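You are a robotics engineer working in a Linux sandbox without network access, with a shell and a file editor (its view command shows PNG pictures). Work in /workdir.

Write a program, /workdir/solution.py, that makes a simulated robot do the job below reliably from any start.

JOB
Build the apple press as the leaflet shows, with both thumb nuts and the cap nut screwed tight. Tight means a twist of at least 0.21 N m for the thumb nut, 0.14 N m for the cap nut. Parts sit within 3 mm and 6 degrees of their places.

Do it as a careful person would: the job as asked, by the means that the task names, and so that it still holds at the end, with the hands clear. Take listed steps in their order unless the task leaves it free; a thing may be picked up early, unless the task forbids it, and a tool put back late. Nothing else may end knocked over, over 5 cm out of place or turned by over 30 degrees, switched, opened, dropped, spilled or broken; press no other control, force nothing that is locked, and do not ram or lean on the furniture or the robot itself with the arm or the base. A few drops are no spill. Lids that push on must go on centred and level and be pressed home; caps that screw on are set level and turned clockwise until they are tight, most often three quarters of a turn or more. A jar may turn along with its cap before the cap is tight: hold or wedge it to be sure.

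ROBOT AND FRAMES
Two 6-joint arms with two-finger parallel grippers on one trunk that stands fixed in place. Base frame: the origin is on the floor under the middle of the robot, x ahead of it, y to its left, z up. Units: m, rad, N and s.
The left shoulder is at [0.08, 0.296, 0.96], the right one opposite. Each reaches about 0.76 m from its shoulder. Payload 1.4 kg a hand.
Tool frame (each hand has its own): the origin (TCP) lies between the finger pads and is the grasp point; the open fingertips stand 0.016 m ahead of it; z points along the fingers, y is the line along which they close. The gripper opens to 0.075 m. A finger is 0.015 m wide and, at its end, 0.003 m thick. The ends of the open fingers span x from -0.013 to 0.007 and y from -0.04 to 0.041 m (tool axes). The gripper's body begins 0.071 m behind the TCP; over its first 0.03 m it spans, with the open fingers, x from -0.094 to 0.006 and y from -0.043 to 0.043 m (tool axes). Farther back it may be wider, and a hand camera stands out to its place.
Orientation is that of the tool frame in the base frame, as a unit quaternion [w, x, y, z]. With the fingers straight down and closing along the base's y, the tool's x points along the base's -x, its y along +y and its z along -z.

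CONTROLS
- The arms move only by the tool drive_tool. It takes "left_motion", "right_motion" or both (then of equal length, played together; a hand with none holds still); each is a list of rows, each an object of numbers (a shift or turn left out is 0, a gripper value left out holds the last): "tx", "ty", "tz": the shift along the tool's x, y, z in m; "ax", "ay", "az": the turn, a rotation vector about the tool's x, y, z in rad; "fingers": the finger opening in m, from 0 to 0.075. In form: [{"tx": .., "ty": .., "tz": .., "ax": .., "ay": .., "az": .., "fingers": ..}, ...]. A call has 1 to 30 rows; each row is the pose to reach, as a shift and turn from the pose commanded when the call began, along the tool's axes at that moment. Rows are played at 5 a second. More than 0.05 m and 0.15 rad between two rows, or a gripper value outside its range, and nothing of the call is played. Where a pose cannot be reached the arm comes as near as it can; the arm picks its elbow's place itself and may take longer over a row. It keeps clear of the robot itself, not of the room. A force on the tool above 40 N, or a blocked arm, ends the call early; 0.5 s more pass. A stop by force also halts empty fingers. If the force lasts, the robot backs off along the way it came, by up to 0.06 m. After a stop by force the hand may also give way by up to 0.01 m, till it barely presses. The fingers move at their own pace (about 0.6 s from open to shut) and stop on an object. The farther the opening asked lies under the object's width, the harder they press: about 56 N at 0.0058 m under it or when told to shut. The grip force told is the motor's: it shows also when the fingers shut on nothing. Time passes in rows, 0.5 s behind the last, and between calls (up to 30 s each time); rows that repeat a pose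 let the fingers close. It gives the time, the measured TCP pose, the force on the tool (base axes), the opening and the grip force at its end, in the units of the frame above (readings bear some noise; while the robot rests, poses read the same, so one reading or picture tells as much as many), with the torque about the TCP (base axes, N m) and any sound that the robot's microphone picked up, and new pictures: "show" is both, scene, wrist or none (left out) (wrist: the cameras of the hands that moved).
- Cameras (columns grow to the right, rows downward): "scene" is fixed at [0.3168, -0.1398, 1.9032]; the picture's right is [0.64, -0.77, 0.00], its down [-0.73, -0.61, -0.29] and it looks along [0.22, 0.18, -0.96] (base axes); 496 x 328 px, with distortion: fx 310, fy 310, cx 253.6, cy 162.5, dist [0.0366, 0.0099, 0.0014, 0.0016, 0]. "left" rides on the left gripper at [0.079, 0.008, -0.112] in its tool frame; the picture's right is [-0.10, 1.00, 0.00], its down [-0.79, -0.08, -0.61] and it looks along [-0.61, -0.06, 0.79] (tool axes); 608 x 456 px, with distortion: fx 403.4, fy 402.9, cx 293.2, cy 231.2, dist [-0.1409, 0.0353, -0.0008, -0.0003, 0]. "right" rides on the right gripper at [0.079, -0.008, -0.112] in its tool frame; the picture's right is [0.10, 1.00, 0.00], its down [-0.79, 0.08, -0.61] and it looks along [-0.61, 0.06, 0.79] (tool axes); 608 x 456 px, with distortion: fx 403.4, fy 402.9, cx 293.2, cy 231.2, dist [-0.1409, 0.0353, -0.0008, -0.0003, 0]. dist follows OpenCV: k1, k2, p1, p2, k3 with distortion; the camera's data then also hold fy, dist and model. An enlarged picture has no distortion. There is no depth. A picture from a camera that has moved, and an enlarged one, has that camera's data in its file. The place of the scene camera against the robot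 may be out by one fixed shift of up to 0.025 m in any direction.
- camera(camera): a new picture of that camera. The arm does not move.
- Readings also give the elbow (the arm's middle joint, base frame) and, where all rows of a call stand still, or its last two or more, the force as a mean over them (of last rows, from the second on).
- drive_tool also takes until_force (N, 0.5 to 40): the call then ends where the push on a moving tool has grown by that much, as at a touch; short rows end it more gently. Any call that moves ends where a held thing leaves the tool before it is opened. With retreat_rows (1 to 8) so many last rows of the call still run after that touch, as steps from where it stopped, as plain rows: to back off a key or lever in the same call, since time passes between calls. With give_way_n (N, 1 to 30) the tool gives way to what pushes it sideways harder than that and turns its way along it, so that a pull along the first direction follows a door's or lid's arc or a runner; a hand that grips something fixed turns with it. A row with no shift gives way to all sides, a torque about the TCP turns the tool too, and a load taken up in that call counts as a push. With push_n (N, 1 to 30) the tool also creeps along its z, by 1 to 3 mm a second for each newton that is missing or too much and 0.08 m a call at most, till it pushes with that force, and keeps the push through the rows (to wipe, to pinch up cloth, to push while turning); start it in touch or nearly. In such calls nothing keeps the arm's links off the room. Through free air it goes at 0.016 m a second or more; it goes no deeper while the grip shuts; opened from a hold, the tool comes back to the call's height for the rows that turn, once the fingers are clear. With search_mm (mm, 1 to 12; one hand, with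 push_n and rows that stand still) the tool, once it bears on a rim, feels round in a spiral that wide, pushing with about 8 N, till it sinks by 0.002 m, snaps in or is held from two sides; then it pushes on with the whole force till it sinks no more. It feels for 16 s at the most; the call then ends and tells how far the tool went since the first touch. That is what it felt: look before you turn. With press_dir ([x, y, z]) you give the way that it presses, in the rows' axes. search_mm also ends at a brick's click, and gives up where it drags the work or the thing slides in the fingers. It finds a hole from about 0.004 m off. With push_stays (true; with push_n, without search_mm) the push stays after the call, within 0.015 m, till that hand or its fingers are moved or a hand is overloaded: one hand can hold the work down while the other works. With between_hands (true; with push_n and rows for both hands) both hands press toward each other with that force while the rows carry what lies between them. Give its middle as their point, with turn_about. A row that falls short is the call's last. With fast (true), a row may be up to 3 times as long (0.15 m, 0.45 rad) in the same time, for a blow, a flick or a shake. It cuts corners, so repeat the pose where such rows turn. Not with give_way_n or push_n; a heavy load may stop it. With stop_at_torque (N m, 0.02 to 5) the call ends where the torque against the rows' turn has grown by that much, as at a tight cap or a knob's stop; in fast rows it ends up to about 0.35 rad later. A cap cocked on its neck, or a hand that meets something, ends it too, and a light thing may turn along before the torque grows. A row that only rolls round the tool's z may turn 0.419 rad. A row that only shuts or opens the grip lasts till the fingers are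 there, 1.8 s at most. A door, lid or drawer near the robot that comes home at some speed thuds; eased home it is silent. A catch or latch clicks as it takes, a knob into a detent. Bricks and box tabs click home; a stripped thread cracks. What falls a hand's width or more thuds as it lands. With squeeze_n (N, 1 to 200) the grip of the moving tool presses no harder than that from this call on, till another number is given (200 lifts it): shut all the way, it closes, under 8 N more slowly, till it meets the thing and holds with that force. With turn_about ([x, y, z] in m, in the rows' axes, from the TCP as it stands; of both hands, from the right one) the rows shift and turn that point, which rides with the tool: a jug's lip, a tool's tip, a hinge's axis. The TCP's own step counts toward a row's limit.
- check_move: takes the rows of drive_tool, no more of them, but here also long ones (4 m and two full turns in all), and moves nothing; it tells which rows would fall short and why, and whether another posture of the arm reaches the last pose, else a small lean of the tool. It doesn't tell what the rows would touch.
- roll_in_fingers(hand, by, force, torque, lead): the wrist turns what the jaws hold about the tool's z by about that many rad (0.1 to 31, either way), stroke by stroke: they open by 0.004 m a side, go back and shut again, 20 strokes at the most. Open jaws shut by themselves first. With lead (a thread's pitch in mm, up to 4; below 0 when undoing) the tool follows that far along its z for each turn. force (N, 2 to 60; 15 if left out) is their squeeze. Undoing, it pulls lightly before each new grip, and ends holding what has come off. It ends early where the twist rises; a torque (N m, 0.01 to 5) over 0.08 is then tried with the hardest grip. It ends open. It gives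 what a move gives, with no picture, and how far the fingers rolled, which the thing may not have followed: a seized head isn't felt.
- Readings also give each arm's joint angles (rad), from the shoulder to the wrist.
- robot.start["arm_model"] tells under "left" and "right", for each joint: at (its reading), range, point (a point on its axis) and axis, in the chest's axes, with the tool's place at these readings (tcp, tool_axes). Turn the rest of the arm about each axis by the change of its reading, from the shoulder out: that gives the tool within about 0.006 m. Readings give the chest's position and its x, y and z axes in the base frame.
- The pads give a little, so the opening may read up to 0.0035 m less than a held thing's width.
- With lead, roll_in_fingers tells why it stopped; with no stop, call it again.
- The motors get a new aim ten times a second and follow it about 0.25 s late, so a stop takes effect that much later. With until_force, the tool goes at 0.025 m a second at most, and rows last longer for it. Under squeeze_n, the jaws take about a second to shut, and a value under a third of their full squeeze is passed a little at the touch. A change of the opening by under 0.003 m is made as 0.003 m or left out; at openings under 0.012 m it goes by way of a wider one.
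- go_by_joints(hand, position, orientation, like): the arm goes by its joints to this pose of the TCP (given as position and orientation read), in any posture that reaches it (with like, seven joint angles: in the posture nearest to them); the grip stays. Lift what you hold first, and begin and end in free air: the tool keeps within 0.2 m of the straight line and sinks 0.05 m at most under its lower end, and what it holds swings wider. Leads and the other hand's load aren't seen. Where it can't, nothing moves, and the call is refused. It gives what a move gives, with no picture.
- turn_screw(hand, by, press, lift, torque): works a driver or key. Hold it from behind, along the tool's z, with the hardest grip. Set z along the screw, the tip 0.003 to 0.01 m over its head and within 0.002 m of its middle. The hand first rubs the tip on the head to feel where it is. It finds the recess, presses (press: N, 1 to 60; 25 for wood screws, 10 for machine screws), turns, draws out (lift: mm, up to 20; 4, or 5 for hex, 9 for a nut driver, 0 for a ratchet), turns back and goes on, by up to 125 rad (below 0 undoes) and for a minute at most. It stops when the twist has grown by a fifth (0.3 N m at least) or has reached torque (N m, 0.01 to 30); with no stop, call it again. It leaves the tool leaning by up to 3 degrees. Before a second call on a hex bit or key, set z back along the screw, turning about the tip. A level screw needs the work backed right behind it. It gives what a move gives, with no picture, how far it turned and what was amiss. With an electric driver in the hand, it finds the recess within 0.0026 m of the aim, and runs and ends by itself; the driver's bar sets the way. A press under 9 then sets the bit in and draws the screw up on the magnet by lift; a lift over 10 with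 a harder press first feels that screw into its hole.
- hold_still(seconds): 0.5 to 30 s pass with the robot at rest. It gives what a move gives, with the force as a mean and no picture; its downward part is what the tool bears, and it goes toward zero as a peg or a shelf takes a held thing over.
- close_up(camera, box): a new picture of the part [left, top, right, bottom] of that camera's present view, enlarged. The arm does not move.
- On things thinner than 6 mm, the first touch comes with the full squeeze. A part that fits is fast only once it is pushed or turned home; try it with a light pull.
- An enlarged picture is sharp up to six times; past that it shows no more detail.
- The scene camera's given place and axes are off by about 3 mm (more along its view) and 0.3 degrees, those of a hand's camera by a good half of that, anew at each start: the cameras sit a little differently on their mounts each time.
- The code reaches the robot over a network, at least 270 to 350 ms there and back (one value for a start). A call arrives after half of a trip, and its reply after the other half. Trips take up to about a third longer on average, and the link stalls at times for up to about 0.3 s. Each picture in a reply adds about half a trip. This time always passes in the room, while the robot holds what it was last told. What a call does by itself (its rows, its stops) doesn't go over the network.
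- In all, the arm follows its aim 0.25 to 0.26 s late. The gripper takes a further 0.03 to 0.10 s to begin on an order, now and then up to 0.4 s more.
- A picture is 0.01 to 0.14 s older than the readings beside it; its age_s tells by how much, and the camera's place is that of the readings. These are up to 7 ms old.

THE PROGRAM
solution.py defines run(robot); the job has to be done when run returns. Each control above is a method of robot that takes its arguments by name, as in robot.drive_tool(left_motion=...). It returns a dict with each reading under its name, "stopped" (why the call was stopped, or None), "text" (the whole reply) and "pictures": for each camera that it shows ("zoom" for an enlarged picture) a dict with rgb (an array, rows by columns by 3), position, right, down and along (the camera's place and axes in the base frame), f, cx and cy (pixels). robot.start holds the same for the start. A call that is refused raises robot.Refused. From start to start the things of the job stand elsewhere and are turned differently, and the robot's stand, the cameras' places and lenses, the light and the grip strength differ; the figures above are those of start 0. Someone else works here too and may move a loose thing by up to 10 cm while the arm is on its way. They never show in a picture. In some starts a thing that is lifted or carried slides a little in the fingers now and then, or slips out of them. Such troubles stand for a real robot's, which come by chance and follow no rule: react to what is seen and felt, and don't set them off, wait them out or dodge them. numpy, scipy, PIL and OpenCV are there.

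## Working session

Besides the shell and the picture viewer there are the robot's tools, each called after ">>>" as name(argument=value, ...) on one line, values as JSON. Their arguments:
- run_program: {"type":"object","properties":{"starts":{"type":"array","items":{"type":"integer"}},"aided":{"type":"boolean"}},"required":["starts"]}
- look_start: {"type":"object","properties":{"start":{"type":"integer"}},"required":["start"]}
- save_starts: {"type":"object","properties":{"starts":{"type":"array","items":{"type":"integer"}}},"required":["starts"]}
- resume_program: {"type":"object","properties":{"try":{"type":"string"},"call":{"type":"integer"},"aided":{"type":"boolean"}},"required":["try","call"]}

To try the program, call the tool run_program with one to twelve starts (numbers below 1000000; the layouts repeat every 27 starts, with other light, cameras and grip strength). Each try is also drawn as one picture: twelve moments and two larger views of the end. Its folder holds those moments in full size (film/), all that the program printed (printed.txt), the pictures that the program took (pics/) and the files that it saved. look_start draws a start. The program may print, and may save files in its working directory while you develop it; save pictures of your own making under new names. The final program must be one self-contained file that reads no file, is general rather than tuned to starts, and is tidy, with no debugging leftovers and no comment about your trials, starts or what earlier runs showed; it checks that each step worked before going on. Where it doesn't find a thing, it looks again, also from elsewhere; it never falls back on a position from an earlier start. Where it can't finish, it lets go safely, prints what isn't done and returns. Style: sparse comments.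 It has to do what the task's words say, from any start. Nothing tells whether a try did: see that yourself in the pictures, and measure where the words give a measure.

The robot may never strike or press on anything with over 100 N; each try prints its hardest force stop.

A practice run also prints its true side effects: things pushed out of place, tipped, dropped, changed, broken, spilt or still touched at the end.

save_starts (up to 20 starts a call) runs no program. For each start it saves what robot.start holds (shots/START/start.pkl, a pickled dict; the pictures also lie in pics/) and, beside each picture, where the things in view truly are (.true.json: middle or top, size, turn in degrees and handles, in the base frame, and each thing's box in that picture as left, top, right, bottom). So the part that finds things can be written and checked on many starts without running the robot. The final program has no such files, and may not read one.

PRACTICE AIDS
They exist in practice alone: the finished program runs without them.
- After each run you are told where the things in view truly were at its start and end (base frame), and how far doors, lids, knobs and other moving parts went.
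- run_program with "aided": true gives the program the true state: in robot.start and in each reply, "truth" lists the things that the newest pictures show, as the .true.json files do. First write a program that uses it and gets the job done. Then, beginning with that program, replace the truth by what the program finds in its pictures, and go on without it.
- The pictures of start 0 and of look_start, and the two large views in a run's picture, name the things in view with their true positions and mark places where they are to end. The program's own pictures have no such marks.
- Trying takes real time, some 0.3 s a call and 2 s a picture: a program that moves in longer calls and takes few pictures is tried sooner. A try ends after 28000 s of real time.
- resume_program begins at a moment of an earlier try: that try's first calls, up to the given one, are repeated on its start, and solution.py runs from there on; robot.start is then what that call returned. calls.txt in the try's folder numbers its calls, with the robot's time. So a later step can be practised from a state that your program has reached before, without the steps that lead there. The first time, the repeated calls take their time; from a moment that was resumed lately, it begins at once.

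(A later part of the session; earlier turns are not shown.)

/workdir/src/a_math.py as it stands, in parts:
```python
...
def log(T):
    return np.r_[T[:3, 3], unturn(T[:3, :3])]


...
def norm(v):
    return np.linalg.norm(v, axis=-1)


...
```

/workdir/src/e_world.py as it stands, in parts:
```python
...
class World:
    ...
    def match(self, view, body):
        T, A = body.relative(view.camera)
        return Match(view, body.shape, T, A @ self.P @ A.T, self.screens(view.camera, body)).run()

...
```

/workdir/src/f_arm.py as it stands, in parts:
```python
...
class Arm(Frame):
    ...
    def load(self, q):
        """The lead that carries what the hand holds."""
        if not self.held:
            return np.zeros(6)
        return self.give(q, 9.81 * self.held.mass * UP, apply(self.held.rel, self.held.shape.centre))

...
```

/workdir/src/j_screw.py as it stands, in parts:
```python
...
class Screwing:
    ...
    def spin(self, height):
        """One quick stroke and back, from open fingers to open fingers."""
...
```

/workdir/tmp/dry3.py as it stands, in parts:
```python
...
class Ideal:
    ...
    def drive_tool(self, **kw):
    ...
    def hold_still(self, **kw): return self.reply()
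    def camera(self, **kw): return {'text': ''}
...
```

```bash
cd /workdir && cp solution.py bak/final_044.py && cp -r src bak/c11 && cat > solution.py <<'E'
import cv2
import numpy as np


def R_of(q):
    w, v = q[0], np.array(q[1:], float)
    n = np.linalg.norm(v)
    return cv2.Rodrigues(2 * np.arctan2(n, w) * v / max(n, 1e-12))[0]


def run(robot):
    state = {'r': robot.start}

    def show(tag, r):
        state['r'] = r
        R = R_of(r['right_orientation'])
        print(tag, 'p', r['right_position'], 'head %.1f pitch %.1f roll %.1f' % (
            np.degrees(np.arctan2(R[1, 2], R[0, 2])), np.degrees(np.arccos(-R[2, 2])), np.degrees(np.arcsin(R[2, 1]))),
            'F', r['right_contact_force'], 'T', r['right_wrist_torque'], 'w', r['right_grip_width'], r.get('stopped'))

    def truth():
        r = robot.camera(camera='right')
        print('   ', [(t['name'], t['centre'], t['yaw'], t['tilt'], t['foot_top_z']) for t in r.get('truth', [])
                      if t['name'] in ('thumb nut', 'press beam')])

    def step(tag, deg=0.0, up=0.0, n=3, hold=3, **more):
        R = R_of(state['r']['right_orientation'])
        rows = []
        for share in list(np.arange(1, n + 1) / n) + [1] * hold:
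            v = np.r_[R[2] * up * share, -R[2] * np.radians(deg) * share]
            rows.append(dict(zip(('tx', 'ty', 'tz', 'ax', 'ay', 'az'), v.tolist()), **more))
        show(tag, robot.drive_tool(right_motion=rows, turn_about=[-0.001, 0, 0.007]))

    print(robot.start['text'][:1200])
    show('start', robot.start)
    truth()
    robot.close_up(camera='right', box=[190, 130, 430, 310])
    show('still', robot.hold_still(seconds=1))
    show('open', robot.drive_tool(right_motion=[{'fingers': 0.05}]))
    truth()
    step('up', deg=-7, up=0.012)
    step('down', up=-0.004)
    show('shut', robot.drive_tool(right_motion=[{'fingers': 0}]))
    truth()
    for k in range(17):
        step('turn %d' % k, deg=7)
        if k % 2:
            truth()
        if state['r']['right_wrist_torque'][2] > 0.7:
            break
    truth()
    robot.drive_tool(right_motion=[{'fingers': 0.05}])
    truth()
E
grep -h "ready 0" runs/043_start*/notes.txt | sed 's/.*ready 0\.*0* //' | head -60 | tr '\n' ';'; grep -h "screw " runs/043_start*/notes.txt | cut -d' ' -f3- | sort | awk '{print $1,$2,$3,$4,$5}' | uniq -c
```

```text
[ 1.1 -0.8  1.3] 0.057;[ 1.  -0.6  0.5] 0.0577;[-0.3 -0.3  0.2] 0.0574;[-0.3  0.9 -1.1] 0.0577;[ 1.6 -0.7  0.6] 0.0574;[642] 1449s   ready 0.9 [ 0.7 -0.4 -4. ] 0.0549;[ 0.4  2.4 -2.3] 0.0542;[-0.1  0.1 -2.5] 0.0542;[-1.  -0.  -1.9] 0.0546;[-1.4  0.5 -0.1] 0.0575;[ 1.1 -0.3 -0.3] 0.0575;[1.5 0.8 0.5] 0.0573;[ 1.2 -0.5  0.1] 0.0575;[ 1.5 -1.3 -2.5] 0.0575;[ 1.5  0.4 -0. ] 0.0544;[ 0.4  0.6 -0.4] 0.0546;[ 1.1 -0.4 -0.8] 0.0544;[0.9 0.2 1. ] 0.0549;[ 0.2  0.1 -2.2] 0.0546;[-0.1  0.5 -0.3] 0.0547;[ 0.4 -0.3 -0.6] 0.0578;[ 1.9  0.6 -0.6] 0.0578;[ 1.1  0.9 -0.9] 0.0577;[ 1.1 -1.3  1. ] 0.0574;[-1.3 -0.8 -2.4] 0.054;[ 0.3 -0.5 -0.9] 0.0544;[-0.5  1.5 -0. ] 0.0548;[ 0.4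  0.8 -1.6] 0.0548;[2.8 0.5 0.6] 0.0574;[3.1 1.5 0.1] 0.0574;[ 2.2 -0.3  0.7] 0.0574;[2.2 0.5 1.6] 0.0571;[0.2 0.3 0.2] 0.0571;[ 0.7 -0.4 -0.6] 0.0574;[0.9 0.2 0.4] 0.0577;[ 0.7 -0.8  1.1] 0.0574;[624] 1455s   ready 0.9 [ 0.4 -0.  -4.1] 0.0542;[ 1.9 -0.5 -4. ] 0.0545;[ 1.4 -1.1 -3.4] 0.0545;[-0.8  0.4 -3.2] 0.0542;[1.2 0.3 1.7] 0.058;[2.  0.2 0.9] 0.0574;[-0.3  0.6  0.9] 0.0574;[1.1 0.6 1. ] 0.0574;[0.  1.  0.8] 0.0574;[ 0.3 -0.2  1.3] 0.0574;[1.7 0.6 1.4] 0.0577;[ 1.1  0.1 -0.9] 0.0546;[ 0.  -0.3 -0.1] 0.0549;[ 0.8 -0.3 -0. ] 0.0546;[ 0.6 -0.6  0.1] 0.0549;[-0.1 -0.  -1.2] 0.0546;[ 0.  1. -0.] 0.0549;[ 2.5 -0.4 -2.6] 0.0571;[ 1.3  1.3 -0. ] 0.0574;[ 1.5  1.2 -0.9] 0.0579;[0.  0.2 0.3] 0.0579;[ 1.   0.4 -0.1] 0.0576;[ 1.2  1.4 -1. ] 0.0574;[ 0.4 -1.6 -0.9] 0.0574;      6 screw left cap nut pitch
     18 screw left thumb nut pitch
     26 screw right cap nut pitch
     33 screw right thumb nut pitch
```

>>> resume_program(try="044_start134", call=497, aided=true)

```text
start 134: the program ran to its end; ended at 1107 s after 37 calls; force stops 0; side effects: none; picture: runs/045_start134/film.png
truly, at the start (base frame, m): press stand middle [0.592, -0.039, 0.846], turned -83.0 degrees; socket ring middle [0.663, -0.278, 0.75], turned -63.0 degrees; oak stave middle [0.508, 0.324, 0.805], turned -115.0 degrees; oak stave middle [0.571, 0.294, 0.805], turned -115.0 degrees; oak stave middle [0.487, 0.278, 0.805], turned -115.0 degrees; oak stave middle [0.551, 0.249, 0.805], turned -115.0 degrees; oak stave middle [0.53, 0.203, 0.805], turned -115.0 degrees; oak stave middle [0.466, 0.233, 0.805], turned -115.0 degrees; oak stave middle [0.445, 0.187, 0.805], turned -115.0 degrees; oak stave middle [0.509, 0.158, 0.805], turned -115.0 degrees; basket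 hoop middle [0.721, -0.454, 0.753], turned -92.0 degrees; pressing plate middle [0.432, -0.277, 0.774], turned -111.0 degrees; press beam middle [0.748, 0.234, 0.808], turned -120.0 degrees; hand wheel middle [0.445, -0.438, 0.747], turned -86.0 degrees; thumb nut middle [0.533, -0.211, 0.748], turned -72.0 degrees; thumb nut middle [0.527, -0.284, 0.748], turned -94.0 degrees
truly, at the end (base frame, m): press stand middle [0.501, -0.016, 0.846], turned -99.0 degrees; socket ring middle [0.512, -0.018, 0.79], turned -54.0 degrees; oak stave middle [0.466, -0.052, 0.835], turned -144.0 degrees; oak stave middle [0.546, -0.063, 0.835], turned 127.0 degrees; oak stave middle [0.521, 0.039, 0.835], turned -98.0 degrees; oak stave middle [0.569, -0.026, 0.835], turned 172.0 degrees; oak stave middle [0.504, -0.074, 0.835], turned -98.0 degrees; oak stave middle [0.456, -0.009, 0.835], turned 171.0 degrees; oak stave middle [0.478, 0.028, 0.835], turned -53.0 degrees; oak stave middle [0.559, 0.016, 0.835], turned -143.0 degrees; basket hoop middle [0.513, -0.018, 0.887], turned -98.0 degrees; pressing plate middle [0.511, -0.019, 0.835], turned -90.0 degrees; press beam middle [0.514, -0.018, 0.943], turned -99.0 degrees; hand wheel middle [0.445, -0.438, 0.747], turned -86.0 degrees; thumb nut middle [0.533, -0.211, 0.748], turned -72.0 degrees; thumb nut middle [0.498, -0.115, 0.952], turned 121.0 degrees
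0.15] w 0.0279 None
    [('press beam', [0.514, -0.018, 0.943], -99.0, 0, [0.89, 0.997]), ('thumb nut', [0.533, -0.211, 0.748], -72.0, 0, [0.74, 0.757]), ('thumb nut', [0.498, -0.115, 0.952], -176.0, 0, [0.943, 0.96])]
turn 8 p [0.491, -0.1213, 0.9618] head 26.2 pitch 43.1 roll 2.8 F [5.0, 1.0, 3.2] T [-0.48, -0.17, 0.16] w 0.0279 None
turn 9 p [0.4907, -0.1208, 0.9619] head 19.0 pitch 43.1 roll 2.7 F [5.6, 3.1, 3.3] T [-0.57, -0.04, 0.17] w 0.0279 None
    [('press beam', [0.514, -0.018, 0.943], -99.0, 0, [0.89, 0.997]), ('thumb nut', [0.533, -0.211, 0.748], -72.0, 0, [0.74, 0.757]), ('thumb nut', [0.498, -0.115, 0.952], 171.0, 0, [0.943, 0.96])]
turn 10 p [0.4899, -0.1188, 0.962] head 12.3 pitch 43.6 roll 2.8 F [2.8, 0.8, 0.0] T [-0.59, 0.06, 0.17] w 0.0279 None
turn 11 p [0.4903, -0.1181, 0.9622] head 5.5 pitch 44.4 roll 3.2 F [-4.6, -3.1, 0.8] T [-0.6, -0.09, 0.18] w 0.0279 None
    [('press beam', [0.514, -0.018, 0.943], -99.0, 0, [0.89, 0.997]), ('thumb nut', [0.533, -0.211, 0.748], -72.0, 0, [0.74, 0.757]), ('thumb nut', [0.498, -0.115, 0.952], 157.0, 0, [0.943, 0.96])]
turn 12 p [0.4903, -0.117, 0.9625] head -0.8 pitch 44.3 roll 3.6 F [-3.9, -2.7, -0.4] T [-0.58, -0.01, 0.19] w 0.0279 None
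turn 13 p [0.4909, -0.1156, 0.9632] head -8.0 pitch 43.9 roll 3.4 F [-4.3, -3.9, -0.3] T [-0.54, 0.09, 0.17] w 0.0279 None
    [('press beam', [0.514, -0.018, 0.943], -99.0, 0, [0.89, 0.997]), ('thumb nut', [0.533, -0.211, 0.748], -72.0, 0, [0.74, 0.757]), ('thumb nut', [0.498, -0.115, 0.952], 142.0, 0, [0.943, 0.96])]
turn 14 p [0.4911, -0.115, 0.9637] head -14.6 pitch 43.6 roll 3.6 F [-4.8, -4.3, -0.1] T [-0.58, 0.18, 0.19] w 0.0281 None
turn 15 p [0.4914, -0.1136, 0.9643] head -21.6 pitch 43.5 roll 3.7 F [-4.7, -3.7, 0.5] T [-0.51, 0.27, 0.18] w 0.0281 None
    [('press beam', [0.514, -0.018, 0.943], -99.0, 0, [0.89, 0.997]), ('thumb nut', [0.533, -0.211, 0.748], -72.0, 0, [0.74, 0.757]), ('thumb nut', [0.498, -0.115, 0.952], 128.0, 0, [0.943, 0.96])]
turn 16 p [0.492, -0.1124, 0.9649] head -28.1 pitch 43.4 roll 4.1 F [-2.7, -5.2, 0.0] T [-0.52, 0.41, 0.17] w 0.0281 None
    [('press beam', [0.514, -0.018, 0.943], -99.0, 0, [0.89, 0.997]), ('thumb nut', [0.533, -0.211, 0.748], -72.0, 0, [0.74, 0.757]), ('thumb nut', [0.498, -0.115, 0.952], 121.0, 0, [0.943, 0.96])]
    [('press beam', [0.514, -0.018, 0.943], -99.0, 0, [0.89, 0.997]), ('thumb nut', [0.533, -0.211, 0.748], -72.0, 0, [0.74, 0.757]), ('thumb nut', [0.498, -0.115, 0.952], 121.0, 0, [0.943, 0.96])]
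```

```bash
cd /workdir && cp solution.py tmp/probe134.py && cp bak/final_044.py solution.py && cat runs/045_start134/printed.txt | cut -c1-260 | head -50; ls runs/045_start134/pics | grep png | tail -20 | tr '\n' ' '
```

```text
time_s: 1055.4
left_position: [0.2625, 0.3597, 0.9959]
left_orientation: [0.06, -0.153, 0.986, -0.004]
left_contact_force: [-0.5, 0.0, 0.4]
left_mean force: [-0.32, -0.05, -0.11]
left_wrist_torque: [-0.01, -0.02, -0.01]
left_grip_width: 0.0241
left_grasp_force: 0.0
left_joint angles: [-0.307, -0.169, 0.0, 1.904, 1.292, 1.545, 0.0]
left_elbow: [0.036, 0.2919, 1.2202]
right_position: [0.4963, -0.1217, 0.9535]
right_orientation: [0.285, -0.579, 0.714, 0.271]
right_contact_force: [9.9, -1.0, 3.5]
right_mean force: [10.51, -1.2, 3.14]
right_wrist_torque: [0.07, 0.1, 0.61]
right_grip_width: 0.0295
right_grasp_force: 55.7
right_joint angles: [0.204, 0.565, 0.0, 1.297, 0.951, 0.819, -1.026]
right_elbow: [0.2179, -0.2671, 1.183]
right joints allow a turn about the tool's z of: [3.142, -1.047]
chest position: [-0.0002, 0.0, 0.96]
chest axes: [[1.0, 0.0, 0.0], [0.0, 1.0, 0.0], [0.0, 0.0, 1.0]]
start p [0.4963, -0.1217, 0.9535] head 82.6 pitch 46.3 roll 3.3 F [9.9, -1.0, 3.5] T [0.07, 0.1, 0.61] w 0.0295 None
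    [('press beam', [0.514, -0.018, 0.943], -99.0, 0, [0.89, 0.997]), ('thumb nut', [0.533, -0.211, 0.748], -72.0, 0, [0.74, 0.757]), ('thumb nut', [0.498, -0.115, 0.952], -121.0, 0, [0.944, 0.961])]
still p [0.4963, -0.1217, 0.9535] head 82.6 pitch 46.1 roll 3.3 F [10.4, -1.0, 3.0] T [0.13, 0.12, 0.57] w 0.0295 None
open p [0.4949, -0.1242, 0.9507] head 82.1 pitch 45.2 roll 4.5 F [7.8, -0.1, 1.9] T [0.07, -0.02, 0.06] w 0.0504 None
    [('press beam', [0.514, -0.018, 0.943], -99.0, 0, [0.89, 0.997]), ('thumb nut', [0.533, -0.211, 0.748], -72.0, 0, [0.74, 0.757]), ('thumb nut', [0.498, -0.115, 0.952], -121.0, 0, [0.944, 0.961])]
up p [0.4909, -0.1277, 0.9661] head 87.8 pitch 43.8 roll 4.1 F [-11.6, -0.4, -3.9] T [-0.11, -0.03, -0.08] w 0.0504 None
down p [0.4909, -0.1275, 0.9654] head 87.8 pitch 43.8 roll 4.1 F [-6.2, -0.2, -0.4] T [-0.16, -0.03, -0.05] w 0.0504 None
shut p [0.4962, -0.1278, 0.9649] head 86.5 pitch 43.8 roll 2.9 F [-5.7, -0.7, -0.5] T [-0.12, -0.06, -0.03] w 0.0279 None
    [('press beam', [0.514, -0.018, 0.943], -99.0, 0, [0.89, 0.997]), ('thumb nut', [0.533, -0.211, 0.748], -72.0, 0, [0.74, 0.757]), ('thumb nut', [0.498, -0.115, 0.952], -122.0, 0, [0.944, 0.961])]
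turn 0 p [0.4952, -0.1269, 0.9643] head 82.1 pitch 44.6 roll 3.4 F [7.3, -2.7, 5.2] T [-0.02, -0.41, 0.11] w 0.0279 None
turn 1 p [0.4942, -0.1261, 0.9636] head 75.3 pitch 44.6 roll 3.6 F [7.6, -2.1, 5.2] T [-0.02, -0.4, 0.13] w 0.0279 None
    [('press beam', [0.514, -0.018, 0.943], -99.0, 0, [0.89, 0.997]), ('thumb nut', [0.533, -0.211, 0.748], -72.0, 0, [0.74, 0.757]), ('thumb nut', [0.498, -0.115, 0.952], -134.0, 0, [0.943, 0.961])]
turn 2 p [0.4934, -0.1256, 0.9633] head 68.2 pitch 44.5 roll 3.5 F [6.9, -1.6, 3.4] T [-0.07, -0.34, 0.13] w 0.0279 None
turn 3 p [0.4929, -0.1248, 0.9628] head 61.3 pitch 43.9 roll 3.5 F [5.3, -0.3, 3.9] T [-0.18, -0.37, 0.17] w 0.0279 None
    [('press beam', [0.514, -0.018, 0.943], -99.0, 0, [0.89, 0.997]), ('thumb nut', [0.533, -0.211, 0.748], -72.0, 0, [0.74, 0.757]), ('thumb nut', [0.498, -0.115, 0.952], -148.0, 0, [0.943, 0.96])]
turn 4 p [0.4922, -0.1239, 0.9623] head 54.5 pitch 43.8 roll 3.4 F [6.6, 0.3, 4.3] T [-0.26, -0.35, 0.16] w 0.0279 None
turn 5 p [0.4916, -0.1231, 0.9621] head 47.4 pitch 43.6 roll 3.4 F [7.6, 0.7, 3.7] T [-0.32, -0.12, 0.17] w 0.0279 None
    [('press beam', [0.514, -0.018, 0.943], -99.0, 0, [0.89, 0.997]), ('thumb nut', [0.533, -0.211, 0.748], -72.0, 0, [0.74, 0.757]), ('thumb nut', [0.498, -0.115, 0.952], -162.0, 0, [0.943, 0.96])]
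turn 6 p [0.4911, -0.1227, 0.9618] head 40.6 pitch 43.6 roll 3.2 F [5.8, 1.2, 4.2] T [-0.4, -0.2, 0.15] w 0.0279 None
turn 7 p [0.4909, -0.1215, 0.9618] head 33.1 pitch 43.3 roll 3.1 F [6.0, 2.1, 3.5] T [-0.39, -0.11, 0.15] w 0.0279 None
    [('press beam', [0.514, -0.018, 0.943], -99.0, 0, [0.89, 0.997]), ('thumb nut', [0.533, -0.211, 0.748], -72.0, 0, [0.74, 0.757]), ('thumb nut', [0.498, -0.115, 0.952], -176.0, 0, [0.943, 0.96])]
turn 8 p [0.491, -0.1213, 0.9618] head 26.2 pitch 43.1 roll 2.8 F [5.0, 1.0, 3.2] T [-0.48, -0.17, 0.16] w 0.0279 None
turn 9 p [0.4907, -0.1208, 0.9619] head 19.0 pitch 43.1 roll 2.7 F [5.6, 3.1, 3.3] T [-0.57, -0.04, 0.17] w 0.0279 None
    [('press beam', [0.514, -0.018, 0.943], -99.0, 0, [0.89, 0.997]), ('thumb nut', [0.533, -0.211, 0.748], -72.0, 0, [0.74, 0.757]), ('thumb nut', [0.498, -0.115, 0.952], 171.0, 0, [0.943, 0.96])]
turn 10 p [0.4899, -0.1188, 0.962] head 12.3 pitch 43.6 roll 2.8 F [2.8, 0.8, 0.0] T [-0.59, 0.06, 0.17] w 0.0279 None
turn 11 p [0.4903, -0.1181, 0.9622] head 5.5 pitch 44.4 roll 3.2 F [-4.6, -3.1, 0.8] T [-0.6, -0.09, 0.18] w 0.0279 None
    [('press beam', [0.514, -0.018, 0.943], -99.0, 0, [0.89, 0.997]), ('thumb nut', [0.533, -0.211, 0.748], -72.0, 0, [0.74, 0.757]), ('thumb nut', [0.498, -0.115, 0.952], 157.0, 0, [0.943, 0.96])]
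turn 12 p [0.4903, -0.117, 0.9625] head -0.8 pitch 44.3 roll 3.6 F [-3.9, -2.7, -0.4] T [-0.58, -0.01, 0.19] w 0.0279 None
553_right.png 554_zoom.png 557_right.png 561_right.png 564_right.png 567_right.png 570_right.png 574_right.png 577_right.png 580_right.png 583_right.png 586_right.png 588_right.png 590_right.png 
```

```bash
cd /workdir && python - <<'E'
import cv2, numpy as np
d='runs/045_start134/pics/'
names=['553_right','554_zoom','557_right','561_right']
ims=[cv2.imread(d+n+'.png') for n in names]
ims=[cv2.putText(cv2.resize(np.uint8(255*(i/255.)**0.7),(608,456)),n,(5,20),0,0.7,(0,255,255),2) for i,n in zip(ims,names)]
cv2.imwrite('tmp/v134.png',np.vstack([np.hstack(ims[0:2]),np.hstack(ims[2:4])]))
E
cat src/j_screw.py
```

```text
# ---------------------------------------------------------------- screwing

class Screwing:
    """Puts a nut on its stud and turns it home, stroke by stroke, with a leaning hand."""

    def __init__(self, handler, task, grip):
        self.handler, self.task, self.grip = handler, task, grip
        self.arm, self.nut, self.seat = task.arm, task.bodies[0], task.seats[0]
        self.first, self.last = task.stroke(grip)
        self.span, self.wide = self.first - self.last, grip.width + 0.028
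        self.poses = [task.tool(grip, heading) for heading in np.linspace(self.first, self.last, 4)]
        note('screw', self.arm.side, self.nut.name, f'pitch {self.grip.pitch / DEG:.0f}', self.first / DEG, self.last / DEG)  # dev

    def circling(self, start, angles):
        stud = self.task.stud
        return np.array([self.arm.solve(flat(*stud, -angle) @ flat(*-stud) @ start)[0] for angle in angles])

    def twist(self, speed, **options):
        """Turns the hand, as it stands, clockwise round the stud; tells why it stopped."""
        arm = self.arm
        start = arm.T  # dev
        path = arm.timed(self.circling(arm.T, np.linspace(0, self.span, 14)), speed)
        reply = arm.push(path, -2 * UP, PAD, hold=1, fast=True, **options)
        note('  twist', round(self.span / DEG), round(yaw_of(start @ inv(arm.T)) / DEG), reply['stopped'], reply[arm.side + '_wrist_torque'])  # dev
        return reply['stopped'] or ''

    def sweep(self, start, end, heights, speed):
        headings, heights = np.linspace(start, end, 11), np.interp(np.arange(11), [0, 2, 8, 10], heights)
        poses = [self.task.tool(self.grip, heading, height) for heading, height in zip(headings, heights)]
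        return self.arm.timed([self.arm.solve(T)[0] for T in poses], speed)

    def way_back(self, start, height):
        return self.sweep(start, self.first, height + np.array([0, 8, 8, 0]) * MM, 2.2)

    def regrip(self):
        """Opens the fingers and takes them back to where a stroke begins."""
        arm = self.arm
        arm.grip(self.wide)
        arm.anchor()
        arm.follow(self.way_back(self.first + yaw_of(arm.T @ inv(self.poses[0])), 0), hold=1, fast=True)
        if not self.ready(0):
            self.back_out()

    def ready(self, height):
        miss = (self.arm.T - self.task.tool(self.grip, self.first, height))[:3, 3]
        note('  ready', round(height / MM, 1), (miss / MM).round(1), self.arm.width)  # dev
        return norm(miss) < 0.012 and self.arm.width > self.wide - 0.008

    def back_out(self):
        """Draws the fingers back the way they point, so that they hook under nothing."""
        arm = self.arm
        arm.grip(max(arm.width + 0.008, 12.5 * MM))
        arm.anchor()
        arm.glide(arm.T @ pose(p=(0, 0, -0.04)))
        raise Setback(f'the fingers have lost the {self.nut.name}')

    def suppose(self, height, doubt):
        """Takes the nut to be on its stud at about this height."""
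        yaw = -yaw_of(self.task.frame() @ self.seat)
        self.nut.put(self.task.parent, self.seat @ flat(z=height, yaw=yaw), spread(0.3, doubt, 0.3, 0.01))

    def gauge(self, height, doubt):
        """Measures how far the nut stands over its seat."""
        handler, world, placing = self.handler, self.handler.world, (self.task, self.nut, self.seat)
        self.arm.relax()
        handler.jolted(self.task)
        self.suppose(height, doubt)
        views = handler.views(*placing)
        if any([world.observe(view, self.nut).good for view in views]):
            for view, mark in product(views, self.task.marks):
                world.observe(view, mark)
        elif not handler.watch(*placing):
            raise Lost(self.nut)
        return handler.error(*placing)[2]

    def catch(self, seat):
        """Sets the nut on, gives it one stroke, and tries with a light pull whether the thread has it."""
        handler, task, arm = self.handler, self.task, self.arm
        handler.take(arm, self.nut, self.grip)
        handler.approach(task, self.nut, seat, *self.poses)
        for k, aim in enumerate(AIMS):
            if k in SECOND_LOOKS:
                handler.take_stock(task, self.nut, seat, self.poses, elsewhere=True)
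            placing = task, self.nut, seat @ aim
            handler.line_up(*placing, task.entry)
            handler.swing(*placing, task.entry - 0.006, 1)
            self.twist(1.6)
            if handler.swing(*placing, task.entry + 0.009) < task.entry + 0.003:
                return handler.let_go(task, self.nut, self.grip, flat(z=task.entry - MM) @ self.seat)
            arm.glide(handler.aim(*placing, task.entry + 0.02), 1)
        raise Setback(f'the {self.nut.name} does not catch its thread')

    def spin(self, height):
        """One quick stroke and back, from open fingers to open fingers."""
        arm = self.arm
        forth, back = self.sweep(self.first, self.last, [height] * 4, 2.4), self.way_back(self.last, height)
        forth = [arm.command] + arm.commands(arm.angles, forth, arm.leads(forth, -1 * UP, PAD))
        back = forth[-1:] + arm.commands(arm.solve(self.task.tool(self.grip, self.last, height))[0], back)
        if (arm.send(forth, 0, fast=True)['stopped'] or arm.send(back + back[-1:], self.wide, fast=True)['stopped']
                or not self.ready(height)):
            self.back_out()

    def proves_tight(self):
        """Turns on in small steps and reads the twist at rest, to which the wrist's friction adds up to 0.2 N m."""
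        arm, start, firm = self.arm, self.arm.T, 0
        for angle in np.arange(0, self.span, 7 * DEG):
            reply = arm.push(self.circling(start, angle + np.linspace(0, 7 * DEG, 4)[1:]), -2 * UP, PAD, hold=3)
            excess = reply[arm.side + '_wrist_torque'][2] - self.task.torque
            note('  proof', round(yaw_of(start @ inv(arm.T)) / DEG), reply[arm.side + '_wrist_torque'][2])  # dev
            firm += excess > 0.15
            if excess > 0.27 or firm > 3:
                return True
            if reply['stopped'] or (angle > 25 * DEG and not firm):
                break
        return False

    def tighten(self):
        """Turns till the twist stops the hand, and then measures it."""
        snug = False
        for _ in range(int(12 * np.pi / self.span)):
            if not self.handler.close(self.arm, self.grip):
                self.back_out()
            if snug and self.proves_tight():
                return
            snug = not snug and 'torque' in self.twist(2, stop_at_torque=self.task.torque + 0.14)
            if self.arm.width < self.grip.width / 2:
                self.back_out()
            self.regrip()
        raise Setback(f'the {self.nut.name} does not get tight')

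    def drive(self):
        arm, task, grip = self.arm, self.task, self.grip
        height = self.handler.error(task, self.nut, self.seat)[2]
        self.suppose(height, 1.5)
        arm.make_room(self.poses)
        self.handler.reach(arm, self.nut, Grip(grip.point / MM, self.first, grip.pitch, grip.width / MM, 9))
        height = self.handler.error(task, self.nut, self.seat)[2]
        for _ in range(3):
            height = self.gauge(height, 1.2)
            note('  height', round(height / MM, 2))  # dev
            if height < 1.5 * task.thread:
                break
            for height in np.arange(height, 0.7 * task.thread, -task.thread * self.span / (2 * np.pi)):
                self.spin(height)
            arm.forget(0.9)
        self.tighten()
        arm.grip(self.wide)
        arm.rise(0.025)
        if self.gauge(0.5 * MM, 1.5) > IN_PLACE:
            raise Setback(f'the {self.nut.name} is stuck above its seat')
        self.nut.seat = self.seat
```

View /workdir/tmp/v134.png

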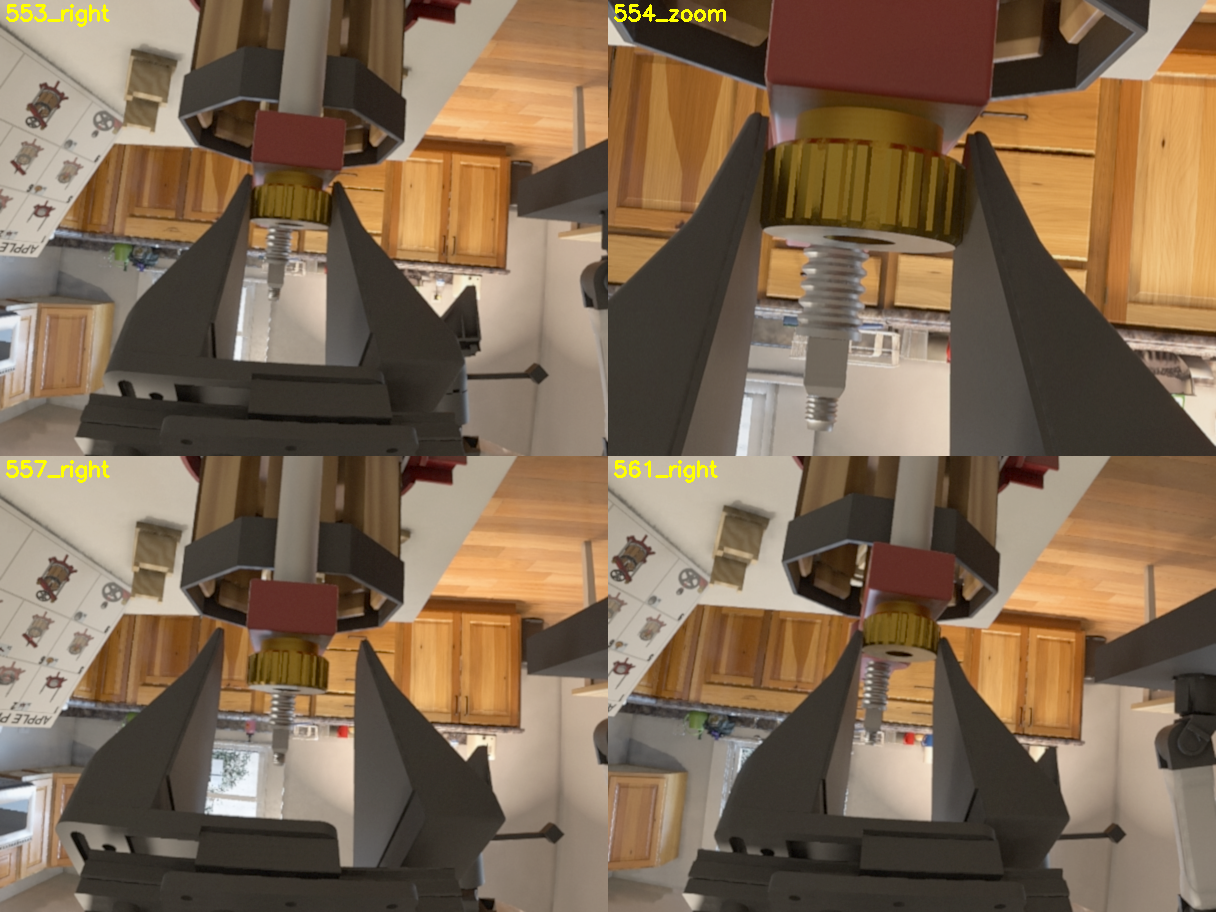

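```bash
cd /workdir && cat > tmp/widths.py <<'E'
import glob, pickle, re, sys, types, numpy as np
m=types.ModuleType('sol'); sys.modules['sol']=m
Z={}
for r in sorted(glob.glob('runs/043*')):
    LOG,_=pickle.load(open(r+'/log.pkl','rb'))
    side=kind=None; line=''; stopped=False; spin=[]
    for l in open(r+'/notes.txt'):
        g=re.match(r'\[(\d+)\] \d+s\s+(.*)',l)
        if not g: continue
        n,t=int(g[1]),g[2]
        if t.startswith('screw '):
            if 'P' in line: print(r[-3:],line)
            side,kind=t.split()[1:3]; line=f'{side[0]} {kind} p{t.split()[5]} '; spin=[]
        elif t.startswith('ready'):
            v=[float(x) for x in re.findall(r'-?\d+\.?\d*',t)]
            if t.startswith('ready 0 '):
                Z.setdefault((kind,'regrip',stopped),[]).append(v[3]); line+=f'z{v[3]} '
            else:
                Z.setdefault((kind,'spin',False),[]).append(v[3]); spin.append(LOG[n-1][2][side+'_grip_width']*1000)
        elif t.startswith('height') and spin:
            line+=f'spin {min(spin):.1f}/{np.median(spin):.1f}/{max(spin):.1f} '
        elif t.startswith('twist'):
            stopped='torque' in t; line+=f"T{LOG[n][2][side+'_grip_width']*1000:.1f} "
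        elif t.startswith('proof'):
            line+=f"P{LOG[n][2][side+'_grip_width']*1000:.1f} "; stopped=False
    print(r[-3:],line)
for k,v in Z.items(): print(k,len(v),np.percentile(v,[0,10,50,90,100]).round(1))
E
python tmp/widths.py
```

```text
112 r thumb p48 spin 28.3/28.3/29.0 T28.3 T28.7 T28.3 P28.3 
112 l thumb p48 spin 28.3/28.7/29.0 T29.0 T29.0 P28.3 P28.3 
112 r cap p55 spin 25.5/25.7/25.9 T25.5 P25.5 P25.5 P25.5 P25.5 P25.5 T25.5 P25.9 
113 r thumb p40 spin 28.2/28.7/29.1 T28.4 T28.6 P28.6 P28.4 P28.2 
113 l thumb p48 spin 28.2/28.7/28.9 T28.2 T28.4 T28.4 P28.4 P28.4 P28.6 
113 r cap p55 spin 25.3/25.7/26.0 T25.5 P25.5 P25.5 P25.5 P25.5 P25.5 T25.3 T25.8 T25.5 P25.5 
113 r cap p55 T25.8 P25.5 
114 r thumb p48 spin 28.2/28.4/28.9 T28.9 T28.8 P28.6 P28.3 P28.4 P28.4 
114 l thumb p40 spin 28.2/28.6/28.9 T28.7 T28.6 P29.0 P28.7 P28.2 P28.2 
114 l cap p55 spin 25.3/25.6/26.2 T26.0 T25.4 T26.0 P25.4 P25.2 P25.4 
114 l cap p55 T25.9 P25.8 P25.4 P25.6 
115 r thumb p48 spin 28.1/28.4/28.4 T28.4 T28.4 T28.4 T28.1 T28.1 P28.4 P28.7 
115 l thumb p48 spin 28.4/28.4/28.7 T28.4 T28.7 T28.4 P28.7 P28.7 
115 r cap p55 spin 25.5/25.8/26.1 T25.5 T25.5 T26.1 P25.5 
116 r thumb p40 spin 28.3/28.6/29.1 T29.1 T28.6 T28.6 P28.3 P28.6 
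116 l thumb p55 spin 28.3/28.3/28.6 T28.3 T28.6 T28.3 T28.8 P28.8 P28.6 P28.3 P28.6 
116 r cap p55 spin 25.5/25.8/26.3 T25.5 T26.0 T25.5 T26.0 T25.5 P25.5 P25.5 P25.5 
116 r cap p55 T25.8 P25.8 P25.5 P25.5 P25.8 
117 r thumb p55 spin 28.5/28.7/29.3 T29.1 T28.4 P28.9 P28.9 P28.9 P28.9 P28.9 T28.9 P28.7 P28.6 P28.6 P28.6 P28.6 T28.6 P28.4 P28.5 
117 l thumb p48 spin 28.4/28.5/28.5 T28.4 T28.4 T28.4 T28.6 P28.5 
117 r cap p55 spin 25.4/25.5/25.6 T25.5 T25.5 T25.5 P25.5 P25.5 
117 r cap p55 T25.7 P25.6 P25.5 
118 r thumb p40 spin 28.2/28.2/28.8 T28.8 T28.8 T28.5 P28.5 
118 l thumb p40 spin 28.2/28.5/29.1 T28.5 T28.5 T28.5 P28.5 P28.5 P28.5 
118 r cap p55 spin 25.2/25.8/26.1 T25.5 T26.1 T25.5 T25.5 P25.5 P25.5 
118 r cap p55 T25.8 P25.5 P25.5 
119 r thumb p48 spin 28.1/28.3/28.5 T28.5 T28.3 T28.3 T28.7 P29.1 P28.3 P28.1 
119 l thumb p48 spin 28.3/28.6/29.1 T28.3 T28.9 P28.3 P28.3 P28.3 P28.3 
119 l cap p55 spin 25.5/25.8/26.0 T26.0 P25.8 P25.8 P25.8 P25.8 P25.8 T25.5 T26.0 P26.0 P25.8 P25.5 
120 r thumb p48 spin 28.4/28.4/29.0 T28.4 T28.4 T28.4 T28.4 T28.4 P28.4 P28.4 P28.4 
120 l thumb p40 spin 28.1/28.4/29.0 T28.4 P28.4 
120 l cap p55 spin 25.4/25.5/26.1 T25.7 T25.1 T25.7 P25.4 P25.7 
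121 r thumb p40 spin 28.1/28.5/28.9 T28.9 T28.9 T28.5 P28.9 
121 l thumb p48 spin 28.5/28.5/28.9 T28.5 T28.5 T28.5 T28.5 P28.1 P28.5 
121 r cap p55 spin 25.4/25.4/26.1 T25.4 T25.4 T26.1 T25.7 T25.4 T25.4 P25.7 P25.4 P25.4 
121 r cap p55 T25.7 P25.7 P25.4 P25.4 
122 r thumb p48 spin 28.0/28.3/29.0 T28.5 P28.5 P28.5 P28.5 P28.5 P28.5 T28.5 T28.8 T29.0 P28.8 P28.8 P28.8 P28.5 P28.3 
122 l thumb p48 spin 28.3/28.8/29.0 T28.5 T28.3 T28.5 T28.3 P29.0 P29.0 
122 l cap p55 spin 25.5/25.7/26.0 T25.5 T26.0 T25.7 P25.5 
122 l cap p55 T26.0 P25.5 P25.7 
123 r thumb p40 spin 28.5/28.8/29.1 T28.5 T29.0 T28.8 P28.3 P28.3 P28.3 
123 l thumb p40 spin 28.3/28.6/29.0 T28.3 P28.3 P28.3 
123 r cap p55 spin 25.5/25.6/26.2 T25.6 T26.0 T25.5 T25.6 P25.8 P25.8 P26.0 
123 r cap p55 T26.0 P25.3 P25.6 
('thumb', 'spin', False) 395 [-4.1 -1.6  0.   1.3  5.1]
('cap', 'spin', False) 245 [-6.6 -3.7 -1.1  0.2  1.9]
```

```bash
cd /workdir && python - <<'E'
import glob, re, numpy as np
Z={}
for r in sorted(glob.glob('runs/04[13]*')):
    last=None
    for l in open(r+'/notes.txt'):
        g=re.match(r'\[(\d+)\] \d+s\s+(.*)',l)
        if not g: continue
        t=g[2]
        if t.startswith('screw '): kind=t.split()[2]; last='spin'; span=float(t.split()[6])-float(t.split()[7]); sp=span
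        elif t.startswith('twist'):
            a=int(t.split()[2]); last=('stop<40' if a<40 else 'stop>40') if 'torque' in t else 'full'
        elif t.startswith('proof'): last='proof'
        elif t.startswith('height'): last='spin'; Z.setdefault((kind,'span'),[]).append([0,0,sp])
        elif t.startswith('ready'):
            v=[float(x) for x in re.findall(r'-?\d+\.?\d*',t)]
            Z.setdefault((kind,last),[]).append(v[1:4])
for k,v in sorted(Z.items()):
    v=np.array(v); print(k,len(v),np.percentile(v[:,2],[0,10,50,90,100]).round(1), np.percentile(np.hypot(v[:,0],v[:,1]),[50,90,100]).round(1))
E
cat dev/ed.py | head -20; ls tmp/w1 | head; sed -n 1,80p tmp/dry3.py
```

```text
('cap', 'full') 62 [-4.  -1.1 -0.   1.4  2.6] [0.9 2.  2.8]
('cap', 'proof') 3 [-2.9 -2.8 -2.5 -0.8 -0.4] [0.7 0.7 0.7]
('cap', 'span') 66 [ 90. 100. 110. 110. 110.] [0. 0. 0.]
('cap', 'spin') 376 [-6.6 -3.1 -0.9  0.5  1.9] [1.3 2.5 3.2]
('cap', 'stop<40') 17 [-3.5 -1.8 -0.4  0.5  4.2] [1.  1.6 2. ]
('cap', 'stop>40') 31 [-4.1 -2.2 -0.9  0.1  0.8] [0.9 1.6 2.4]
('thumb', 'full') 93 [-2.6 -1.   0.4  1.3  2.3] [1.4 2.5 3.4]
('thumb', 'proof') 3 [-0.9 -0.7 -0.1  0.7  0.9] [1.9 3.2 3.5]
('thumb', 'span') 96 [120. 130. 130. 130. 130.] [0. 0. 0.]
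('thumb', 'spin') 632 [-4.1 -1.6 -0.3  1.1  5.1] [1.7 2.6 4.6]
('thumb', 'stop<40') 19 [-2.5 -1.7  0.2  1.5  1.9] [1.1 2.  2.5]
('thumb', 'stop>40') 44 [-1.5 -0.7  0.2  1.1  1.8] [1.3 2.2 3.1]
def edit(p,*pairs):
    p='/workdir/'+p; s=open(p).read()
    for a,b in pairs:
        assert s.count(a)==1,(p,s.count(a),a)
        s=s.replace(a,b)
    open(p,'w').write(s)
ck_0030_look.pkl
ck_0039_stand.pkl
ck_0065_ring.pkl
ck_0090_stave1.pkl
ck_0117_stave2.pkl
ck_0142_stave3.pkl
ck_0378_stave4.pkl
ck_0448_stave5.pkl
ck_0471_stave6.pkl
ck_0493_stave7.pkl
exec(open('/workdir/dev/off.py').read())
# dry run on an ideal robot from a checkpoint
class Ideal:
    class Refused(Exception): pass
    start = {}
    def reply(self):
        r = {'stopped': None, 'text': '', 'time_s': 0}
        for a in self.job.world.arms:
            T = moved(a.linkage.forward(self.q[a.side])[0], a.linkage.foot)
            r.update({a.side + '_position': T[:3, 3], a.side + '_orientation': to_quaternion(T[:3, :3]), a.side + '_grip_width': self.w[a.side], a.side + '_grasp_force': 0, a.side + '_contact_force': [0, 0, 0], a.side + '_mean force': [0, 0, 0], a.side + '_wrist_torque': [0, 0, 0]})
        return r
    def drive_tool(self, **kw):
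        for a in self.job.world.arms:
            rows = kw.get(a.side + '_motion')
            if rows:
                T0 = a.linkage.forward(a.command)[0]
                for row in rows:
                    c = a.linkage.inverse(T0 @ exp(np.array([row[k] for k in ('tx', 'ty', 'tz', 'ax', 'ay', 'az')])))[0]
                    q = self.q[a.side]; d = a.drag(q, 0); c = c - d * a.bias - a.load(q); d = d * a.friction
                    self.q[a.side] = np.clip(q, c - d, c + d)
                    if 'fingers' in row: self.w[a.side] = row['fingers'] or self.job.last_width
        return self.reply()
    def go_by_joints(self, **kw): return self.reply()
    def hold_still(self, **kw): return self.reply()
    def camera(self, **kw): return {'text': ''}
def dry(ck):
    rb = Ideal(); _m.ROBOT = Recorder(rb); job = rb.job = pickle.load(open(glob.glob(ck)[0], 'rb'))
    upgrade(job)
    rb.q = {a.side: a.q.copy() for a in job.world.arms}; rb.w = {a.side: a.width for a in job.world.arms}
    Screwing.tighten = lambda self: None
    osw = Handler.swing
    Handler.swing = lambda self, task, *a: min(osw(self, task, *a), task.entry if isinstance(task, ScrewTask) else 9)
    class M: good = True; quality = 0.9; count = 100; surprise = 0; share = 1
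    class V:
        def __init__(s, c): s.camera = c
    Eyes.shoot = lambda self, c, *a, **k: V(c)
    World.observe = lambda self, *a, **k: M
    oc = Handler.close
    def close(self, arm, grip, *a, **k): job.last_width = grip.width - MM; return oc(self, arm, grip, *a, **k)
    Handler.close = close
    return job
if sys.argv[1:]:
    job = dry(f'/workdir/runs/{sys.argv[1]}*/ck_*_{sys.argv[2]}.pkl')
    for name, step in job.steps()[job.progress:][:int(sys.argv[3])]:
        t = time.process_time(); note('STEP', name); step(); print('cpu', time.process_time() - t)
```

```bash
cd /workdir && grep -n "dev$" src/j_handle.py src/k_job.py | grep -i "misfit\|straight\|result\|placed"; for r in runs/043_start11[3-8] runs/043_start12[0-3]; do echo "== $r"; awk '/STEP wheel/{f=1} f' $r/notes.txt | grep "STEP\|twist\|proof\|misfit\|sits\|result\|screw\|set " | cut -d' ' -f3- | cut -c1-75 | sed 's/stopped in row.*/STOP/; s/  */ /g' | tr '\n' ';' | cut -c1-900; echo; done
```

```text
src/j_handle.py:272:                (tell if misfit > 0.7 else note)('  placed', body.name, mmdeg(inv(body.nominal) @ body.rel))  # dev
src/k_job.py:255:            (tell if misfit > 0.7 else note)('  wheel', mmdeg(inv(wheel.seat) @ wheel.rel))  # dev
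== runs/043_start113
STEP wheel;STEP cap;screw right cap nut pitch 48 78.66889320899105 -11.331106791008953; twist 90 89 None [0.07, 0.19, 0.13];screw right cap nut pitch 55 88.66889320899105 -21.331106791008956; twist 110 91 STOP; proof 7 0.1; proof 14 0.09; proof 21 0.13; proof 28 0.16; proof 35 0.09; twist 110 110 None [0.24, 0.18, 0.14]; twist 110 109 None [0.15, 0.12, 0.1]; twist 110 64 STOP; proof 5 0.82;screw right cap nut pitch 55 88.64006208205355 -21.35993791794645; twist 110 9 STOP; proof 5 0.71;STEP clear;

== runs/043_start114
STEP wheel;STEP cap;screw right cap nut pitch 48 79.16881386040609 -0.8311861395938966; twist 80 79 None [0.09, -0.01, 0.12];screw left cap nut pitch 55 20.93611726364017 -89.06388273635983; twist 110 109 None [0.09, 0.14, 0.12]; twist 110 109 None [0.13, 0.17, 0.17]; twist 110 22 STOP; proof 7 0.17; proof 13 0.37; proof 19 0.78;screw left cap nut pitch 55 20.95700211806711 -89.04299788193289; twist 110 22 STOP; proof 7 0.19; proof 13 0.4; proof 19 0.75;STEP clear;

== runs/043_start115
STEP wheel;STEP cap;screw right cap nut pitch 48 78.02229595071772 -11.977704049282274; twist 90 89 None [-0.07, 0.19, 0.15];screw right cap nut pitch 55 88.02229595071772 -21.977704049282274; twist 110 109 None [-0.16, 0.21, 0.14]; twist 110 109 None [-0.19, 0.19, 0.13]; twist 110 49 STOP; proof 5 0.78;STEP clear;

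== runs/043_start116
STEP wheel;STEP cap;screw right cap nut pitch 48 77.34544549571903 -12.65455450428096; twist 90 90 None [0.14, 0.06, 0.13];screw right cap nut pitch 55 87.34544549571903 -22.65455450428096; twist 110 109 None [-0.18, 0.19, 0.12]; twist 110 109 None [0.01, 0.14, 0.11]; twist 110 110 None [0.1, 0.19, 0.06]; twist 110 109 None [0.07, 0.14, 0.09]; twist 110 74 STOP; proof 7 0.16; proof 14 0.33; proof 20 0.54;screw right cap nut pitch 55 87.33718399035129 -22.66281600964872; twist 110 28 STOP; proof 6 0.36; proof 14 0.22; proof 20 0.39; proof 26 0.64;STEP clear;

== runs/043_start117
STEP wheel;STEP cap;screw right cap nut pitch 48 69.34888482599155 9.348884825991554; twist 60 59 None [0.04, 0.04, 0.13];screw right cap nut pitch 55 79.34888482599155 -10.651115174008446; twist 90 89 None [-0.04, 0.12, 0.12]; twist 90 89 None [0.0, 0.08, 0.12]; twist 90 74 STOP; proof 7 0.13; proof 13 0.44;screw right cap nut pitch 55 79.35205454771001 -10.647945452289974; twist 90 50 STOP; proof 7 0.22; proof 12 0.46;STEP clear;

== runs/043_start118
STEP wheel;STEP cap;screw right cap nut pitch 48 80.50978076242463 -9.490219237575376; twist 90 89 None [-0.07, 0.1, 0.11];screw right cap nut pitch 55 90.50978076242461 -19.490219237575378; twist 110 109 None [-0.21, 0.14, 0.12]; twist 110 109 None [-0.09, 0.16, 0.14]; twist 110 109 None [-0.16, 0.15, 0.11]; twist 110 74 STOP; proof 7 0.24; proof 13 0.45;screw right cap nut pitch 55 90.49763583685018 -19.502364163149828; twist 110 50 STOP; proof 7 0.21; proof 13 0.45;STEP clear;

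== runs/043_start120
STEP wheel;STEP cap;screw right cap nut pitch 48 68.77773942610243 -1.222260573897562; twist 70 69 None [-0.11, 0.06, 0.19];screw left cap nut pitch 55 21.29159957538699 -88.70840042461302; twist 110 109 None [0.02, 0.15, 0.11]; twist 110 109 None [0.06, 0.18, 0.13]; twist 110 81 STOP; proof 6 0.32; proof 13 0.63;STEP clear;

== runs/043_start121
STEP wheel;STEP cap;screw right cap nut pitch 40 68.68980219993281 -1.3101978000671792; twist 70 69 None [0.07, 0.05, 0.15];screw right cap nut pitch 55 88.68980219993281 -21.310197800067183; twist 110 109 None [-0.1, 0.15, 0.13]; twist 110 109 None [-0.01, 0.13, 0.14]; twist 110 109 None [0.07, 0.13, 0.12]; twist 110 109 None [0.03, 0.1, 0.11]; twist 110 109 None [-0.04, 0.16, 0.14]; twist 110 71 STOP; proof 7 0.06; proof 14 0.32; proof 20 0.55;screw right cap nut pitch 55 88.65658346433794 -21.34341653566205; twist 110 7 STOP; proof 7 0.24; proof 13 0.35; proof 20 0.52;STEP clear;

== runs/043_start122
STEP wheel;STEP cap;screw right cap nut pitch 48 67.4094349599388 -2.590565040061191; twist 70 69 None [-0.16, 0.11, 0.1];screw left cap nut pitch 55 10.41943046763612 -89.58056953236387; twist 100 99 None [0.12, 0.01, 0.11]; twist 100 100 None [0.24, -0.1, 0.11]; twist 100 67 STOP; proof 6 0.44;screw left cap nut pitch 55 10.41699115034976 -89.58300884965023; twist 100 12 STOP; proof 6 0.33; proof 12 0.76;STEP clear;

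== runs/043_start123
STEP wheel;STEP cap;screw right cap nut pitch 48 79.99469454718766 -10.00530545281233; twist 90 89 None [0.05, 0.08, 0.12];screw right cap nut pitch 55 89.99469454718768 -20.005305452812333; twist 110 109 None [-0.06, 0.13, 0.12]; twist 110 109 None [0.01, 0.16, 0.11]; twist 110 109 None [0.07, 0.15, 0.07]; twist 110 80 STOP; proof 6 0.3; proof 13 0.3; proof 20 0.44;screw right cap nut pitch 55 89.94298678278244 -20.057013217217555; twist 110 17 STOP; proof 6 0.38; proof 12 0.65;STEP clear;
```

```bash
cd /workdir && for r in runs/04[13]_start*; do echo -n "${r: -3}: "; awk '/STEP wheel/{f=1} f' $r/notes.txt | grep "s   wheel \[\|placed wheel" | sed 's/.*wheel \[//; s/\]//' | awk -F', ' '{printf "%s  ", $6}'; echo; done; grep -n -A16 "def fit_cap" src/k_job.py
```

```text
100: 0.3  7.0  0.1  
101: 0.3  7.3  -0.3  
102: 0.1  0.3  
103: 0.4  7.0  -0.5  
104: 0.3  7.3  -0.4  
105: -0.3  6.9  -0.3  
106: 0.3  7.4  0.0  
107: -0.5  7.2  -0.5  
108: 0.6  1.5  
109: -0.1  7.1  0.2  
110: 0.4  7.2  -0.0  
111: -0.1  6.1  -0.8  
112: 0.1  -3.1  
113: 0.4  6.4  0.1  
114: 0.2  8.1  0.2  
115: -4.0  -1.4  
116: 0.4  7.1  -0.4  
117: -0.5  7.0  -0.4  
118: 0.2  6.7  0.4  
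119: 0.3  -2.7  
120: -0.0  1.3  
121: 0.3  7.3  0.1  
122: 0.1  6.2  -0.1  
123: 0.5  7.2  -0.3  
247:    def fit_cap(self):
248-        """The wheel has play on its square, and is set straight again if the work on the cap has turned it."""
249-        beam, wheel = self.one(BEAM), self.one(WHEEL)
250-        for _ in range(3):
251-            self.screw(ScrewTask(self.right, self.every(CAP), round_grips(13.5, 26.5, 9), beam, [flat(z=64 * MM)],
252-                                 [7.2], thread=1.25, torque=0.14, marks=[self.stand, beam, wheel]))
253-            task = self.wheel_task([wheel.seat])
254-            misfit = self.handler.misfit(task, wheel, wheel.seat)
255-            (tell if misfit > 0.7 else note)('  wheel', mmdeg(inv(wheel.seat) @ wheel.rel))  # dev
256-            if misfit < 1:
257-                return
258-            self.handler.straighten(self.staffed(task))
259-
260-    def hand_over(self, task, body):
261-        """Sets a part down where the task's arm can take it, or drags it nearer if neither can lift it."""
262-        home = body.rel
263-        for arm, limit in product((task.arm.other, task.arm), (9, 14)):
```

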